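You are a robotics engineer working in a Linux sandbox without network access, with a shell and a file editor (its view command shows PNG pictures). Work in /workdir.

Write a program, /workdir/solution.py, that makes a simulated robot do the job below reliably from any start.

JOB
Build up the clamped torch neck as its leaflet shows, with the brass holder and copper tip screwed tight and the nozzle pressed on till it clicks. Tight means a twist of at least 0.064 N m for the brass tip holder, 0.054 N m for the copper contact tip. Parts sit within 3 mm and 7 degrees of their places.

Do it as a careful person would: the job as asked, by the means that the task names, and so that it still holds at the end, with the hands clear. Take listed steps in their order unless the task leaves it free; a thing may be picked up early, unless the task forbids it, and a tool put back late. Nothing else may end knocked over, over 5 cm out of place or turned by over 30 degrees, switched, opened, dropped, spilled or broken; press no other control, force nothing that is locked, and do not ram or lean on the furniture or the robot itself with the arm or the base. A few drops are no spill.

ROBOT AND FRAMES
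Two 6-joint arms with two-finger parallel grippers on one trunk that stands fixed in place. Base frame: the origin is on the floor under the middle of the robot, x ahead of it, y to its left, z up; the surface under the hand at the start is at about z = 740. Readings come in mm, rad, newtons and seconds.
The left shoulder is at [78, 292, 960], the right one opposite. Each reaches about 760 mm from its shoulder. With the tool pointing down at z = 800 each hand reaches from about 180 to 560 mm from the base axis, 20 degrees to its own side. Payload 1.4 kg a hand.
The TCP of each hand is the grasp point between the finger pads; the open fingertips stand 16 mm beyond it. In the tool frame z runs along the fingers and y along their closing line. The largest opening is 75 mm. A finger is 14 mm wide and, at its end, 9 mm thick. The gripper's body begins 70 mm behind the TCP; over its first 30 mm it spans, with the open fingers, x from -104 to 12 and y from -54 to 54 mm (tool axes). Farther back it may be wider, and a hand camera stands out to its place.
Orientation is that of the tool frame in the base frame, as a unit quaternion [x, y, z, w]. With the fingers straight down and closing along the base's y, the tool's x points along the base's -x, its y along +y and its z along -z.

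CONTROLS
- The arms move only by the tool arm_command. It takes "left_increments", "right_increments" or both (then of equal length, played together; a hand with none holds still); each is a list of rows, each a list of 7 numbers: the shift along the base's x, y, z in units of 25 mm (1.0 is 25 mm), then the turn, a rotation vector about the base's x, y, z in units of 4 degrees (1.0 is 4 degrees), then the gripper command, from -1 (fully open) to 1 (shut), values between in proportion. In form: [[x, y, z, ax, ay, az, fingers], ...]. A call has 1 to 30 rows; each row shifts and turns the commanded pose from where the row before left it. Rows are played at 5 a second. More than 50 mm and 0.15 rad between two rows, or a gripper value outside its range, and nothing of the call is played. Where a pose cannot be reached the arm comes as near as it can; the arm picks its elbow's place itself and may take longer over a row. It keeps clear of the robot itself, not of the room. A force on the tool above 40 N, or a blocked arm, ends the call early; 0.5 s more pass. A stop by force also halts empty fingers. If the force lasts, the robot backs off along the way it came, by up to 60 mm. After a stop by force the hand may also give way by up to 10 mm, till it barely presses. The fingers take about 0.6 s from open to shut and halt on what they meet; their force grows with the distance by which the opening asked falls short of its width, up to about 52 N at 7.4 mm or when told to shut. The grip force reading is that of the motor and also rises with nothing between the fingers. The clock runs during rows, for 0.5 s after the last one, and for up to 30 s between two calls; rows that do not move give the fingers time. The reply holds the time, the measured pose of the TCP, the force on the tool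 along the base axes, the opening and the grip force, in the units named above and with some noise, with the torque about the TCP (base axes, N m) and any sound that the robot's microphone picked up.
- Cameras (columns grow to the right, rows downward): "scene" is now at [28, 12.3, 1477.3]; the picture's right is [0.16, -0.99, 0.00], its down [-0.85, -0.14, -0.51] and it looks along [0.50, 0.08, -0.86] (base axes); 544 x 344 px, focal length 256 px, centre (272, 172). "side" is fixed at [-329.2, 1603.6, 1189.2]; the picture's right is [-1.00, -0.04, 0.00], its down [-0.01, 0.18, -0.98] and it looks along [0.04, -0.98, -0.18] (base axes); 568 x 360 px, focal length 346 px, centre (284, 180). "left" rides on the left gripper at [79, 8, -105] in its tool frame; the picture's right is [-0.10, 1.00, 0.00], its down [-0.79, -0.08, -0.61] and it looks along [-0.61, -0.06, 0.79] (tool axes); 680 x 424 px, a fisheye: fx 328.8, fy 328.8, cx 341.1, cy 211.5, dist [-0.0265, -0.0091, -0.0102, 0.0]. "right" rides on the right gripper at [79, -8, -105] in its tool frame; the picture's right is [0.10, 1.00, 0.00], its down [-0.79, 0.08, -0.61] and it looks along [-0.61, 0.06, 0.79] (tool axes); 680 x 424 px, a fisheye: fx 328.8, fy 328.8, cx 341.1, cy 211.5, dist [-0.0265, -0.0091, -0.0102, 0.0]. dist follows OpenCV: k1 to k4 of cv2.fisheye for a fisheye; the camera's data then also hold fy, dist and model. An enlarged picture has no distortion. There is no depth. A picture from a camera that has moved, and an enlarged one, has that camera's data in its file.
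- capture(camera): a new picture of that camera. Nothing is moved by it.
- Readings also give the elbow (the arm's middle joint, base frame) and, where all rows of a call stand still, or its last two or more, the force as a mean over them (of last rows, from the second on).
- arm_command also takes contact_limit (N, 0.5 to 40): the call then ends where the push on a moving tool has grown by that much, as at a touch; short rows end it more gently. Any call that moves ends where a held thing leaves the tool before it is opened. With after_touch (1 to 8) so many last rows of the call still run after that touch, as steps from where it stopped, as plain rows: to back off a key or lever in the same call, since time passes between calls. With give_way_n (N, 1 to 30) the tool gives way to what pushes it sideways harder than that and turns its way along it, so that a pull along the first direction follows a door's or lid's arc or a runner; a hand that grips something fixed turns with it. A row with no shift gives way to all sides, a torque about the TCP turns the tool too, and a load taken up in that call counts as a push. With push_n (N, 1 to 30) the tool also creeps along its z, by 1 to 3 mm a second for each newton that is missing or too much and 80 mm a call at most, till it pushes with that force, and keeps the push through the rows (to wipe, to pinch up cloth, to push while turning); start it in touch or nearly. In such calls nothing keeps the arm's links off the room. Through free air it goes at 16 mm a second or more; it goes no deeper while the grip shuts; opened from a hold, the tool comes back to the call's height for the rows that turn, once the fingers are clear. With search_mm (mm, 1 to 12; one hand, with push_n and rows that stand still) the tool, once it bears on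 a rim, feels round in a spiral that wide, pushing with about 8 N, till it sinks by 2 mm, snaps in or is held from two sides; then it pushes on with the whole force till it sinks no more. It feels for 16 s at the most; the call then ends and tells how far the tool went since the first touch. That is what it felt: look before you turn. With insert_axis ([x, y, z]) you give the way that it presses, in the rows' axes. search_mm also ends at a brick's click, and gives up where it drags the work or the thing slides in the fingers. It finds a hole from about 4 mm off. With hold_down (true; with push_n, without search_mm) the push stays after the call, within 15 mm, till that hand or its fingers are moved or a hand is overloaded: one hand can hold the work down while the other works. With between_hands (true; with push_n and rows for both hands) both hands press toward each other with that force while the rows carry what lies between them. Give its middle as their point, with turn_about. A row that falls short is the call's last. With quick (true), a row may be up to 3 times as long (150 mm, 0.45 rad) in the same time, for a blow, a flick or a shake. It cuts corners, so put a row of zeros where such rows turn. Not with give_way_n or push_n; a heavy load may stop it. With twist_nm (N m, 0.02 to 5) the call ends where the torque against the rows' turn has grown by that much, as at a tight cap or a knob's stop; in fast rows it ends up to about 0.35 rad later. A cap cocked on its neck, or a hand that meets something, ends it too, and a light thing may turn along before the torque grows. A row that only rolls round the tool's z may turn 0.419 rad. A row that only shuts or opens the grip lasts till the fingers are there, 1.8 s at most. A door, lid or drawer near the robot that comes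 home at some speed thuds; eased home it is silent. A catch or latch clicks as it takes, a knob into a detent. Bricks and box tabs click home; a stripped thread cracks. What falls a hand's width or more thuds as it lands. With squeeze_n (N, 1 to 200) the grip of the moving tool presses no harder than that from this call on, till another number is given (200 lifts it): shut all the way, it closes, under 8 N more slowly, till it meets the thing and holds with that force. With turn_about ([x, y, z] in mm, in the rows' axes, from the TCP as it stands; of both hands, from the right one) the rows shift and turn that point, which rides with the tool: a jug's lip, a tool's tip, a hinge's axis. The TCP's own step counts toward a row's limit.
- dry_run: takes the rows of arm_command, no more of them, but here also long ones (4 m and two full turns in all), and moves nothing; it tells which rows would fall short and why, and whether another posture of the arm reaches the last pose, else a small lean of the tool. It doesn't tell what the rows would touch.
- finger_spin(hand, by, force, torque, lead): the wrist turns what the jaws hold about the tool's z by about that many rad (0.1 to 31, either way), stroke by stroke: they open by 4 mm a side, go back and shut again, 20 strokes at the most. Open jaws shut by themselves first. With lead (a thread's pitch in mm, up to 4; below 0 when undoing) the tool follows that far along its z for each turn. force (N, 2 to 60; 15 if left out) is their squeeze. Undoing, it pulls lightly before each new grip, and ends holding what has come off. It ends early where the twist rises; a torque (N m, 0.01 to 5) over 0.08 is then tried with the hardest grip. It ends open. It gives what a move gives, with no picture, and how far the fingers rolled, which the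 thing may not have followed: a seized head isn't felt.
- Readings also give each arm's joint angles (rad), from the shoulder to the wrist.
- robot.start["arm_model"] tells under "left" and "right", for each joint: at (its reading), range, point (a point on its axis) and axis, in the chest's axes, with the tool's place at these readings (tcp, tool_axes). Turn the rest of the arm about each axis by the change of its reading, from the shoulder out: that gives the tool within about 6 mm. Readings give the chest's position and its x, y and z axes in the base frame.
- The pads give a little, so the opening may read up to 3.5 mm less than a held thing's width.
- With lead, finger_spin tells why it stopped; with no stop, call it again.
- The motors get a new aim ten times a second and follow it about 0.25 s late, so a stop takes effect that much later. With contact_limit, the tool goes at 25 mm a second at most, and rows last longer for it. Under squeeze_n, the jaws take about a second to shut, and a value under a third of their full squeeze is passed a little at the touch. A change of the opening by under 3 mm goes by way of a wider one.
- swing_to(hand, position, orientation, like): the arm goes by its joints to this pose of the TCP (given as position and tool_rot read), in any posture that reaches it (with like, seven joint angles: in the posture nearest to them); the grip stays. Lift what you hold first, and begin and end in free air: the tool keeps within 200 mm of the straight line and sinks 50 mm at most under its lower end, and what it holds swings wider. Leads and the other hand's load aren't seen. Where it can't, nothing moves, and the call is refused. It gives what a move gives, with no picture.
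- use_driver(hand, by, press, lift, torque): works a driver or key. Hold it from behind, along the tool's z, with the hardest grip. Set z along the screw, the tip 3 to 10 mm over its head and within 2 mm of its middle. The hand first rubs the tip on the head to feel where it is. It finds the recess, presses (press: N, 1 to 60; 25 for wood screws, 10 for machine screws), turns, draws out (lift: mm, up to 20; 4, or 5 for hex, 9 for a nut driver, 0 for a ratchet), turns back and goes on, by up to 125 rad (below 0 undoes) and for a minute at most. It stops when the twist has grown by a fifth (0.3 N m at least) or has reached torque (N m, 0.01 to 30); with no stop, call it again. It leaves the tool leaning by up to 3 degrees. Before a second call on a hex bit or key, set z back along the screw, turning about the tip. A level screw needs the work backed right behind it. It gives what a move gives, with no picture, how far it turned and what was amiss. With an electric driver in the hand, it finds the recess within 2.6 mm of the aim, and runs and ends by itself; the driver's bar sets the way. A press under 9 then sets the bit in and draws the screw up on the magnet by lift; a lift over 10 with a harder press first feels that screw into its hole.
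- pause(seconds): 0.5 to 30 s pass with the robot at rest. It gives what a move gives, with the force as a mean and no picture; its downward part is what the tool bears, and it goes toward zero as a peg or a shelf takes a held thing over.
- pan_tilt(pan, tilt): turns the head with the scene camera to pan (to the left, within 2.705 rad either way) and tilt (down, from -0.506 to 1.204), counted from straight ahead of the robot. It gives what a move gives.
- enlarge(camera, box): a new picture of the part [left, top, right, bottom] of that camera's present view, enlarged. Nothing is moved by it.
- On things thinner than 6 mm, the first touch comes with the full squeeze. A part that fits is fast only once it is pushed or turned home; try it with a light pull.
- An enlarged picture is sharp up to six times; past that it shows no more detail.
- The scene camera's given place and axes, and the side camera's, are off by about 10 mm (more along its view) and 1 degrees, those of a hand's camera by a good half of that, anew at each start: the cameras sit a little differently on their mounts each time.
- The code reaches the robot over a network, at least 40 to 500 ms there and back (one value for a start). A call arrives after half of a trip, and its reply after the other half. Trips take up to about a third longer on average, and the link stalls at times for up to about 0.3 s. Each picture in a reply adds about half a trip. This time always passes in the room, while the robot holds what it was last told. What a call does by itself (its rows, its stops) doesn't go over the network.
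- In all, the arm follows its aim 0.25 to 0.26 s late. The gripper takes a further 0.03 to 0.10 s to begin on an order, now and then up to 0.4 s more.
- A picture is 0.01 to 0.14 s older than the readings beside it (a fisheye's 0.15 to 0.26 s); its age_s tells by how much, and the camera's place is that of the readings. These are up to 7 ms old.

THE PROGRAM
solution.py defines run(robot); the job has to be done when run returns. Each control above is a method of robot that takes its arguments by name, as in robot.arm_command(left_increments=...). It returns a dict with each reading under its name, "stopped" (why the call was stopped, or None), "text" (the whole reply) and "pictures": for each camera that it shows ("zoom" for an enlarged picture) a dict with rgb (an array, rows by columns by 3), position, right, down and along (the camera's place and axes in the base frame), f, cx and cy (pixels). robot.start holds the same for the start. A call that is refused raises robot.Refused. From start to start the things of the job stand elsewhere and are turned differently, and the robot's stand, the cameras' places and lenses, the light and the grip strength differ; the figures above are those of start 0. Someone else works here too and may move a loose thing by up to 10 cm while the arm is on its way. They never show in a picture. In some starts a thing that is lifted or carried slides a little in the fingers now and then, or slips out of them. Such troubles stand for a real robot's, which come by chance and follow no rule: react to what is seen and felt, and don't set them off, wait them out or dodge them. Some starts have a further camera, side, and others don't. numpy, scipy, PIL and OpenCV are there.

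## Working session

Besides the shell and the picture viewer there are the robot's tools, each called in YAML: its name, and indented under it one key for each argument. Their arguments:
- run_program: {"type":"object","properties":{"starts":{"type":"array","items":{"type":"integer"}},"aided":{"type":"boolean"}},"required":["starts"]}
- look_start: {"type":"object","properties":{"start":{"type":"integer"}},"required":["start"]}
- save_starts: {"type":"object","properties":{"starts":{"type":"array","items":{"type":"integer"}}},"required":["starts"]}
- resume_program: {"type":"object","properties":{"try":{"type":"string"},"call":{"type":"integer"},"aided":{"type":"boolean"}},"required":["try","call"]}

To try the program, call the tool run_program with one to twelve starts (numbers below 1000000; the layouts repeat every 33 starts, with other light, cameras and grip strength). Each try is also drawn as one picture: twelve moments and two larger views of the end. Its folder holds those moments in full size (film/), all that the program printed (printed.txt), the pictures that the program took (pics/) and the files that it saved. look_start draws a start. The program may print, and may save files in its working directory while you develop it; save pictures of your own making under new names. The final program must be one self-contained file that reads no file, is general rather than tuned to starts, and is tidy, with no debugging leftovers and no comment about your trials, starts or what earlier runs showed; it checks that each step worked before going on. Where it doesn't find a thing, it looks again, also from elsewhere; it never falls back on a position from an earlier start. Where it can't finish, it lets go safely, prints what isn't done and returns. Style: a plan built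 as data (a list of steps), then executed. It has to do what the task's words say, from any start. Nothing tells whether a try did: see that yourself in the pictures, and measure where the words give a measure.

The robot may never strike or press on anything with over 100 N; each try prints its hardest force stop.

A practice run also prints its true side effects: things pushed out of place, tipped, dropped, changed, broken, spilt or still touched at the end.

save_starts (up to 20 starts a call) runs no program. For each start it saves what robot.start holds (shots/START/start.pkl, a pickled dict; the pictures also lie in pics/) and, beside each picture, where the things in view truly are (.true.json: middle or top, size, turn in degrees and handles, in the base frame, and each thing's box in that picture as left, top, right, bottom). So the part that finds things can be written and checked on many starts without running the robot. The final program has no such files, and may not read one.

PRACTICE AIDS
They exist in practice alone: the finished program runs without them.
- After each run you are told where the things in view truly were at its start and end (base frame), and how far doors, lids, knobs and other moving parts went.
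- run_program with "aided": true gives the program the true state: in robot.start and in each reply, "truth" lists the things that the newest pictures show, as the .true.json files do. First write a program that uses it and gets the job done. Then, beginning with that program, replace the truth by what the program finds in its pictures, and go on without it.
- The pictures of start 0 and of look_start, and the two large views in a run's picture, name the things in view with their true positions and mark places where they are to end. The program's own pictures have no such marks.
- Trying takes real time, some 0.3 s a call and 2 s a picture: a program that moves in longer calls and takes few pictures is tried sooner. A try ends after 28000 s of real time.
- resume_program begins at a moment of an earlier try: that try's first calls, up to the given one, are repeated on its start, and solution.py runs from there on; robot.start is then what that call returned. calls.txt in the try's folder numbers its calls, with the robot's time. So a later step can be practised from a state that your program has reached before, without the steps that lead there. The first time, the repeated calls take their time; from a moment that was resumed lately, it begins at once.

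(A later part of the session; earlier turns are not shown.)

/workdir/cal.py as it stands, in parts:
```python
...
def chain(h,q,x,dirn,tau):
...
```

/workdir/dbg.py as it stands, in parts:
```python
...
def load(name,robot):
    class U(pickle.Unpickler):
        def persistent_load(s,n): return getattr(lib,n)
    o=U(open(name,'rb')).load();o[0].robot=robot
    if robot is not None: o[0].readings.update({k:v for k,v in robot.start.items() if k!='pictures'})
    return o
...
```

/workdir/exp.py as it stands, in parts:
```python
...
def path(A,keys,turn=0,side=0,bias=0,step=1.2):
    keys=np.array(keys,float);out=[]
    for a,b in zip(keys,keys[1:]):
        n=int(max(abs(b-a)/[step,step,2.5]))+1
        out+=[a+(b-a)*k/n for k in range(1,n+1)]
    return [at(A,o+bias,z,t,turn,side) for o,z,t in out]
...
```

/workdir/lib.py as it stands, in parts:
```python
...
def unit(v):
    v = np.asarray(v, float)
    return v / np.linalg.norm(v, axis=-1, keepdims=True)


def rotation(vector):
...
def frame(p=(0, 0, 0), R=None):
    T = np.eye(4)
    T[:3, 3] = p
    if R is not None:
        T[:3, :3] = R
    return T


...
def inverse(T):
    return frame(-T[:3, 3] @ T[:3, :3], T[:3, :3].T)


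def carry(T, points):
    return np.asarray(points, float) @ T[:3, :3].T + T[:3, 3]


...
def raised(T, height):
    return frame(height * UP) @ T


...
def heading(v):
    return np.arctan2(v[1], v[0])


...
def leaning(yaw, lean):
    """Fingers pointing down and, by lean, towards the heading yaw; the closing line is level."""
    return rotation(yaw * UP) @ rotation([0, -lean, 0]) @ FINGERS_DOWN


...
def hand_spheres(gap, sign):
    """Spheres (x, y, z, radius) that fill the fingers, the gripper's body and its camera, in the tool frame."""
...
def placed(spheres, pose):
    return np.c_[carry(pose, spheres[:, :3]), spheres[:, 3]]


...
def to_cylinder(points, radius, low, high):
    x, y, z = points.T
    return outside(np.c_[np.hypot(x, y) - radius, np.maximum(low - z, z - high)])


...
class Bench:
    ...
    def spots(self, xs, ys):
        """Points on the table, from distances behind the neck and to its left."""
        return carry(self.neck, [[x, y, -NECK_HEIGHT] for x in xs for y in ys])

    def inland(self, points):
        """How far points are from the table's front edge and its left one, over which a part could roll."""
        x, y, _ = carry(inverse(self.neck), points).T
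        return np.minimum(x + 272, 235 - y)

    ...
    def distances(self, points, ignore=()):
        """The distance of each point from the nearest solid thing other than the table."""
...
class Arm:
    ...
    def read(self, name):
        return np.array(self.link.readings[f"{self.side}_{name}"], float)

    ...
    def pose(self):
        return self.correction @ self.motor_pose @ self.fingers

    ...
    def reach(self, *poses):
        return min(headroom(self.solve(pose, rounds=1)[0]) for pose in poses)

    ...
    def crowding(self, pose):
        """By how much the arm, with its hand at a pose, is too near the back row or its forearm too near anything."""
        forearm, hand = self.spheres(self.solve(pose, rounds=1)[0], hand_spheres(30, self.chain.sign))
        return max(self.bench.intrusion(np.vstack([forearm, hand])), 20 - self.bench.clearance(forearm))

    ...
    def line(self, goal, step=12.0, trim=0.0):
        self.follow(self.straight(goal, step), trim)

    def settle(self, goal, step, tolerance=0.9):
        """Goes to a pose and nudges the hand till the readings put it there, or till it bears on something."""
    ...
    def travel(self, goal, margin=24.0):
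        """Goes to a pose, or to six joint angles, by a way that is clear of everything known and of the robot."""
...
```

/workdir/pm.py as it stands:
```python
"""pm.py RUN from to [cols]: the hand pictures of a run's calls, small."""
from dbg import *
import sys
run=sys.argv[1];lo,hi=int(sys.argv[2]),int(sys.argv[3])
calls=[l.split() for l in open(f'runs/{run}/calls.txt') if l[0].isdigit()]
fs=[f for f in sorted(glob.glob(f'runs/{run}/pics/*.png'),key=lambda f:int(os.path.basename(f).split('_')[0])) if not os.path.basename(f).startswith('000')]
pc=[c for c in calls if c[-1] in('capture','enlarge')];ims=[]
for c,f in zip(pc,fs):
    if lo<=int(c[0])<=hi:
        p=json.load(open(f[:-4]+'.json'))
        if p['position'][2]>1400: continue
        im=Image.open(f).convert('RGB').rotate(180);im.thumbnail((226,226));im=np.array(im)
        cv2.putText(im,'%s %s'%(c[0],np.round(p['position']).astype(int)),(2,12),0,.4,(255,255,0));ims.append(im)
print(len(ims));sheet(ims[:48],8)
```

View /workdir/v/a.png

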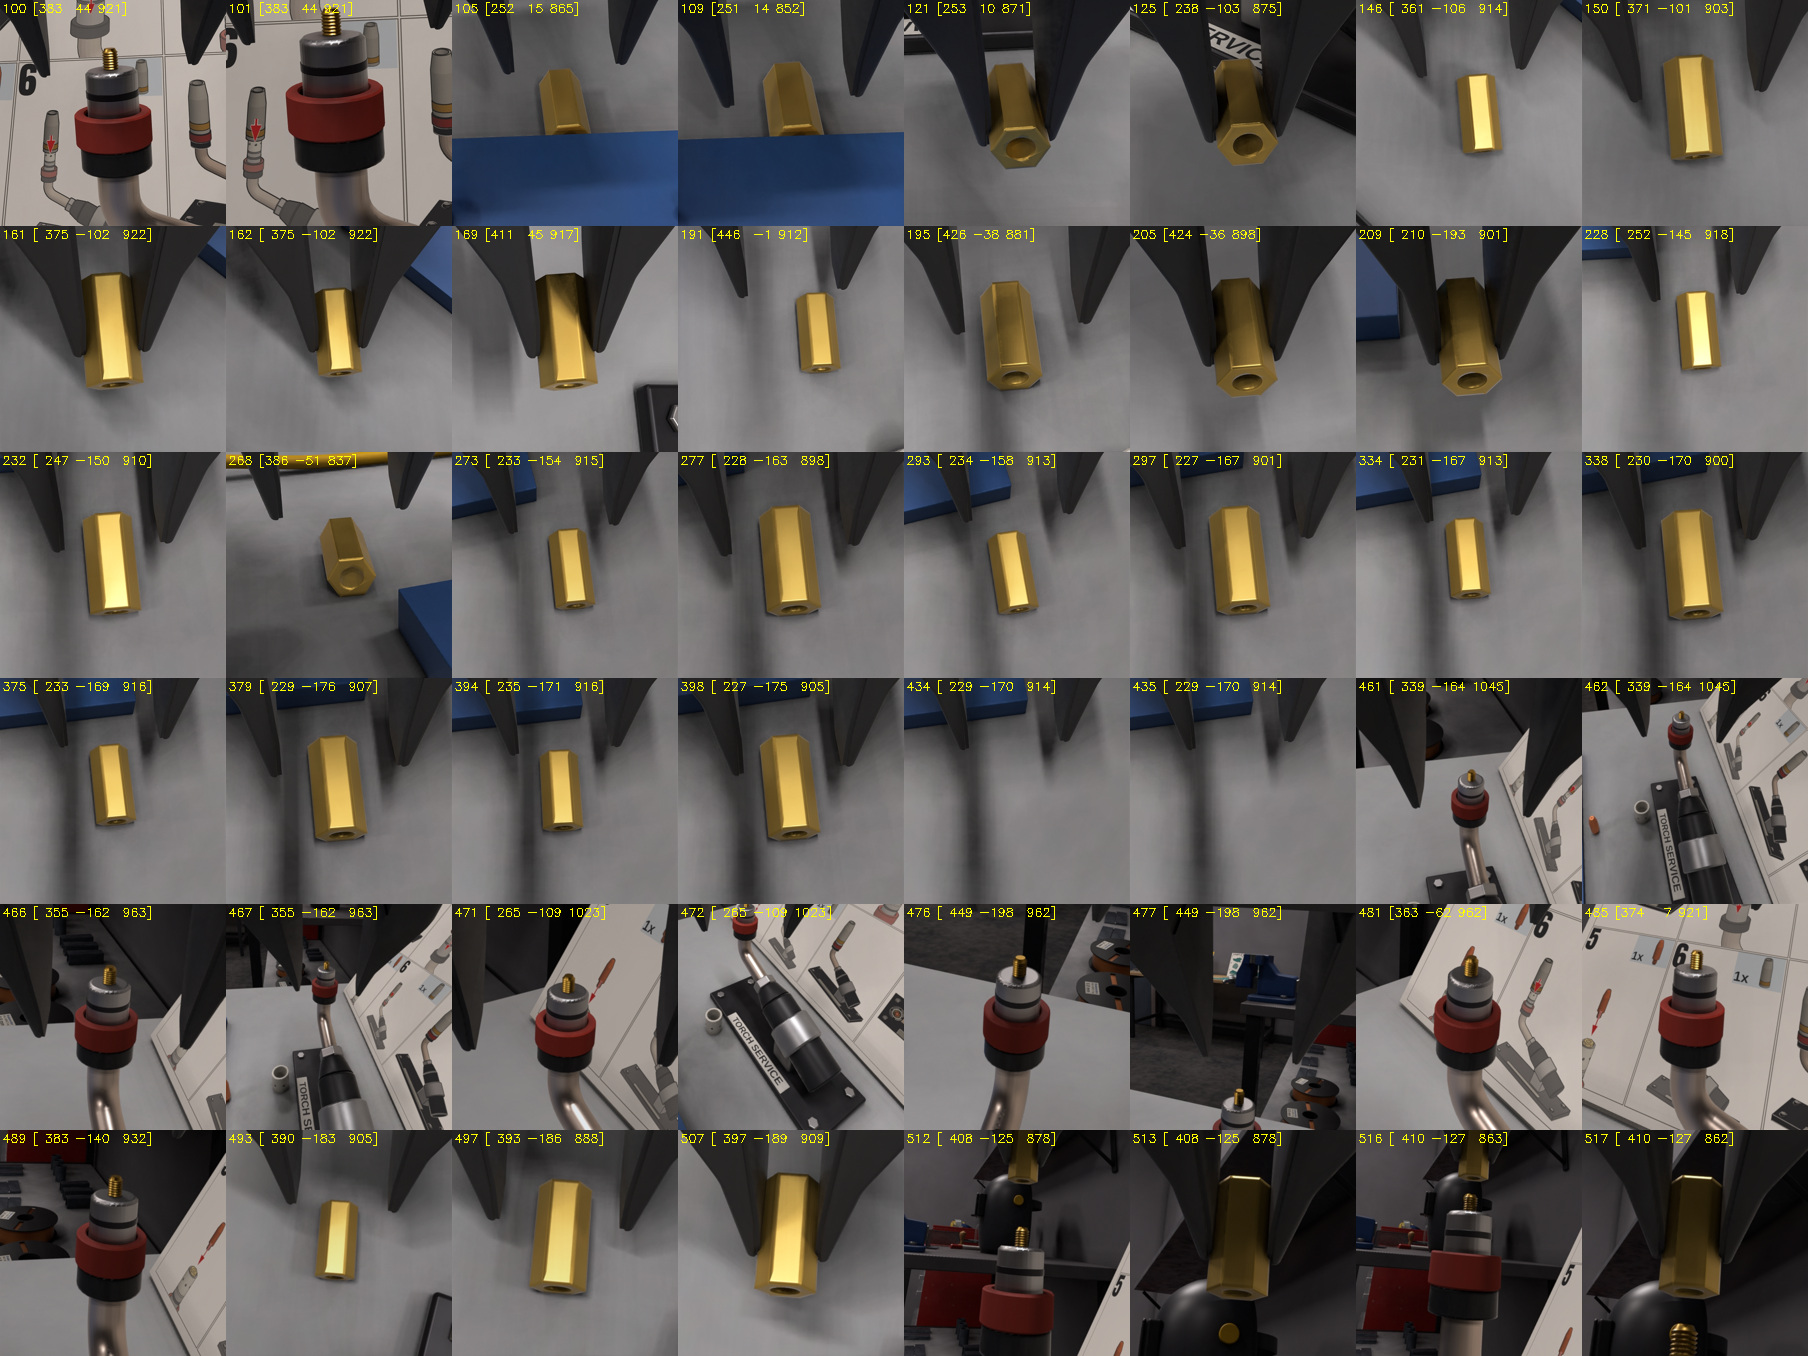

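```bash
cd /workdir
grep -n STEP runs/052_start111/log.txt; cat > solution.py <<'EOF'
import sys,os; sys.path.insert(0,'/workdir')
import devrun
from devrun import *
def run(robot):
    link,job,S['n']=load('/workdir/runs/052_start111/step3.pkl',robot);S['job']=job
    b=job.bench;arm=next(a for a in job.arms if a.calibrated);arm.steady=False;arm.opening=28.;arm.shift=np.zeros(3)
    sp=hand_spheres(28,arm.chain.sign)
    def touch(hand,tag):
        arm.travel(raised(hand,25));arm.settle(raised(hand,9),4);z=[]
        for h in np.arange(8,-12,-1.):
            arm.line(raised(hand,h),1.0);z.append((arm.pose[2,3]-hand[2,3],arm.pose[2,3]-arm.aim[2,3],arm.read('force')[2]))
            if z[-1][1]>3.5: break
        z=np.array(z);print(tag,'stop %.1f'%z[-1,0],z[-6:,0].round(1),'F',z[-6:,2].round(0),'pitch now %.1f'%np.degrees(np.arcsin(arm.pose[2,0])))
        arm.line(raised(hand,25),6)
    for pitch,roll in ((-30,0),(0,0),(14,0),(22,0),(30,0),(37,0),(30,15),(14,15),(0,0)):
        best=None
        for spot,yaw in product(b.spots((-60,),(90,)),np.arange(0,360,10)*DEG):
            R=leaning(yaw,-pitch*DEG);R=rotation(roll*DEG*unit([np.cos(yaw),np.sin(yaw),0]))@R
            P=placed(sp,frame(spot,R));hand=frame(spot+UP*(740-(P[:8,2]-P[:8,3]).min()),R);P=placed(sp,hand)
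            m=min(arm.reach(hand,raised(hand,25)),.3,((b.distances(P[:,:3])-P[:,3]).min()-5)/40,b.inland(P[:80,:3]).min()/40,(12-arm.crowding(hand))/40)
            if best is None or m>best[0]: best=m,hand,yaw,(P[72:80,2]-P[72:80,3]).min()-740
        if best[0]>0.03: touch(best[1],'table pitch %d roll %d yaw %.0f base %.1f'%(pitch,roll,best[2]/DEG,best[3]))
        else: print('skip',pitch,roll,best[0])
    # slanted edge on the board's far side
    for pitch,d in ((30,12),(30,24),(30,36),(14,10),(22,18)):
        best=None
        for x in (-90,-30,30,90):
            for side in (1,-1):
                out=side*b.board[:3,1];spot=carry(b.board,[x,0,0])+out*(28+d);R=leaning(heading(-out),-pitch*DEG)
                hand=frame(spot-min(FINGERTIP@R.T,key=lambda t:t[2]),R)
                while (b.distances(placed(sp,hand)[:80,:3])+.8-sp[:80,3]).min()<0: hand=raised(hand,.2)
                P=placed(sp,hand);k=(b.distances(P[:,:3])-P[:,3]).argmin()
                m=min(arm.reach(hand,raised(hand,25)),.3,(12-arm.crowding(hand))/40,(765-hand[2,3]+8)/20,min(to_cylinder(carry(inverse(p.pose),P[:,:3]),p.radius,0,p.length).min() for p in b.parts)/40-.4)
                if best is None or m>best[0]: best=m,hand,x,sp[k],carry(hand,FINGERTIP)[:,2].min()-740
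        if best[0]>0.03: touch(best[1],'board pitch %d d %d x %d sphere %s tip height %.1f'%(pitch,d,*best[2:]))
        else: print('skip',pitch,d,best[0])
EOF
```

```text
1:[0 0s] STEP 0 real 0
2:[2 11s] STEP 1 real 5
13:[20 13s] STEP 2 real 24
57:[101 136s] STEP 3 real 126
```

resume_program:
  try: "052_start111"
  call: 101
  aided: true

```text
start 111: the program ran to its end; ended at 388 s after 201 calls; force stops 0; side effects: none; picture: runs/053_start111/film.png
truly, at the start (base frame, mm): insulator ring middle [578.0, 41.0, 746.0], turned -51.0 degrees; gas diffuser middle [465.0, -35.0, 752.0], turned -115.0 degrees; brass tip holder middle [336.0, -61.0, 746.0], turned -132.0 degrees; copper contact tip middle [418.0, 0.0, 757.0], turned -154.0 degrees; conical nozzle middle [313.0, 69.0, 778.0], turned -87.0 degrees; yellow plug middle [271.0, -257.0, 749.0], turned -135.0 degrees; blue peg board middle [375.0, 37.0, 753.0], turned -136.0 degrees; yellow control lead middle [168.0, -196.0, 745.0]; yellow plug middle [229.0, -299.0, 749.0], turned -135.0 degrees; black plug middle [176.0, -352.0, 751.0], turned -135.0 degrees; leaflet middle [617.0, -199.0, 873.0], turned -140.0 degrees
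truly, at the end (base frame, mm): insulator ring middle [517.0, -58.0, 861.0], turned -15.0 degrees; gas diffuser middle [465.0, -35.0, 752.0], turned -115.0 degrees; brass tip holder middle [336.0, -62.0, 746.0], turned -133.0 degrees; copper contact tip middle [418.0, 0.0, 757.0], turned -154.0 degrees; conical nozzle middle [313.0, 69.0, 778.0], turned -87.0 degrees; blue peg board middle [376.0, 35.0, 753.0], turned -135.0 degrees; yellow control lead middle [168.0, -196.0, 745.0]; yellow plug middle [271.0, -257.0, 749.0], turned -135.0 degrees; yellow plug middle [229.0, -299.0, 749.0], turned -135.0 degrees; black plug middle [176.0, -352.0, 751.0], turned -135.0 degrees; leaflet middle [617.0, -199.0, 873.0], turned -140.0 degrees
table pitch -30 roll 0 yaw 0 base 58.8 stop -0.3 [ 1.4  0.6  0.2  0.2 -0.2 -0.3] F [0. 1. 4. 4. 6. 8.] pitch now -30.0
table pitch 0 roll 0 yaw 210 base 63.1 stop -0.0 [ 1.4  1.6  0.6  0.6  0.4 -0. ] F [-0.  2.  2.  4.  5.  6.] pitch now -0.0
table pitch 14 roll 0 yaw 80 base 38.7 stop 0.4 [1.7 1.3 0.9 0.7 0.4 0.4] F [1. 3. 3. 4. 6. 6.] pitch now 14.4
table pitch 22 roll 0 yaw 80 base 23.3 stop 1.2 [2.2 2.1 1.7 1.4 1.2 1.2] F [2. 1. 3. 4. 4. 5.] pitch now 22.2
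table pitch 30 roll 0 yaw 80 base 7.3 stop 3.7 [4.8 4.6 4.1 4.  3.8 3.7] F [2. 1. 2. 2. 4. 4.] pitch now 30.7
table pitch 37 roll 0 yaw 80 base -7.1 stop 7.5 [8.2 8.1 7.8 7.6 7.5 7.5] F [-0.  2.  3.  4.  4.  3.] pitch now 37.8
table pitch 30 roll 15 yaw 90 base 3.7 stop 5.6 [6.6 6.3 6.1 5.8 5.8 5.6] F [2. 1. 3. 5. 4. 5.] pitch now 29.3
table pitch 14 roll 15 yaw 210 base 34.1 stop 0.9 [2.2 1.9 1.9 1.6 1.4 0.9] F [3. 5. 6. 6. 7. 9.] pitch now 14.2
table pitch 0 roll 0 yaw 210 base 63.1 stop -0.3 [ 0.7  0.5  0.2  0.8  0.3 -0.3] F [1. 4. 1. 4. 5. 5.] pitch now -0.0
skip 30 12 -0.05980826653573912
board pitch 30 d 24 x 90 sphere [-20.86  17.4   -4.     3.4 ] tip height 6.2 stop 10.4 [10.5 10.4 10.4] F [13. 14. 13.] pitch now 30.2
board pitch 30 d 36 x 90 sphere [-44.62  22.5  -34.     8.5 ] tip height 4.6 stop 5.6 [8.2 7.9 6.7 6.2 6.3 5.6] F [0. 1. 2. 4. 3. 3.] pitch now 30.4
board pitch 14 d 10 x -90 sphere [-10.93  16.4    7.     2.4 ] tip height 6.1 stop 0.5 [1.6 1.6 1.  0.8 0.5 0.5] F [1. 1. 2. 4. 5. 6.] pitch now 14.0
board pitch 22 d 18 x 90 sphere [-20.86  17.4   -4.     3.4 ] tip height 3.0 stop 9.0 [9.4 9.2 9.2 9. ] F [4. 4. 6. 6.] pitch now 22.3
```

```bash
cd /workdir; ls; cat mk.sh; wc -l src/*
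```

```text
__pycache__
benches.pkl
cal.py
chk.py
dbg.py
dev.py
dev.sol
devrun.py
ed.py
exp.py
heads.pkl
ims.py
kin.py
last.sh
lg.sh
lib.py
m31.pkl
mk.sh
mont.py
neckfits.pkl
o1.txt
o2.txt
old
pics
pm.py
poses.pkl
prof
runs
shapefit.py
short.sol
shots
solution.py
src
st.py
start0
stress.sol
t1.py
t10.py
t11.py
t12.py
t13.py
t14.py
t15.py
t16.py
t17.py
t18.py
t19.py
t2.py
t20.py
t21.py
t22.py
t23.py
t24.py
t25.py
t26.py
t27.py
t28.py
t29.py
t3.py
t30.py
t31.py
t32.py
t33.py
t4.py
t5.py
t6.py
t7.py
t8.new
t8.out
t8.py
t9.py
v
v.sh
vis.py
#!/bin/bash
# lib.py = all sources; "mk.sh final" also makes it the solution
cd /workdir && cat src/*.py > lib.py && python -m py_compile lib.py && { [ "$1" = final ] && cp lib.py solution.py; true; }
   111 src/a_geometry.py
   189 src/b_shapes.py
   157 src/c_vision.py
    90 src/d_kinematics.py
   214 src/e_bench.py
   299 src/f_arm.py
   161 src/g_calibrate.py
   116 src/h_survey.py
   107 src/i_finder.py
   245 src/j_grasp.py
   252 src/k_work.py
   179 src/l_job.py
  2120 total
```

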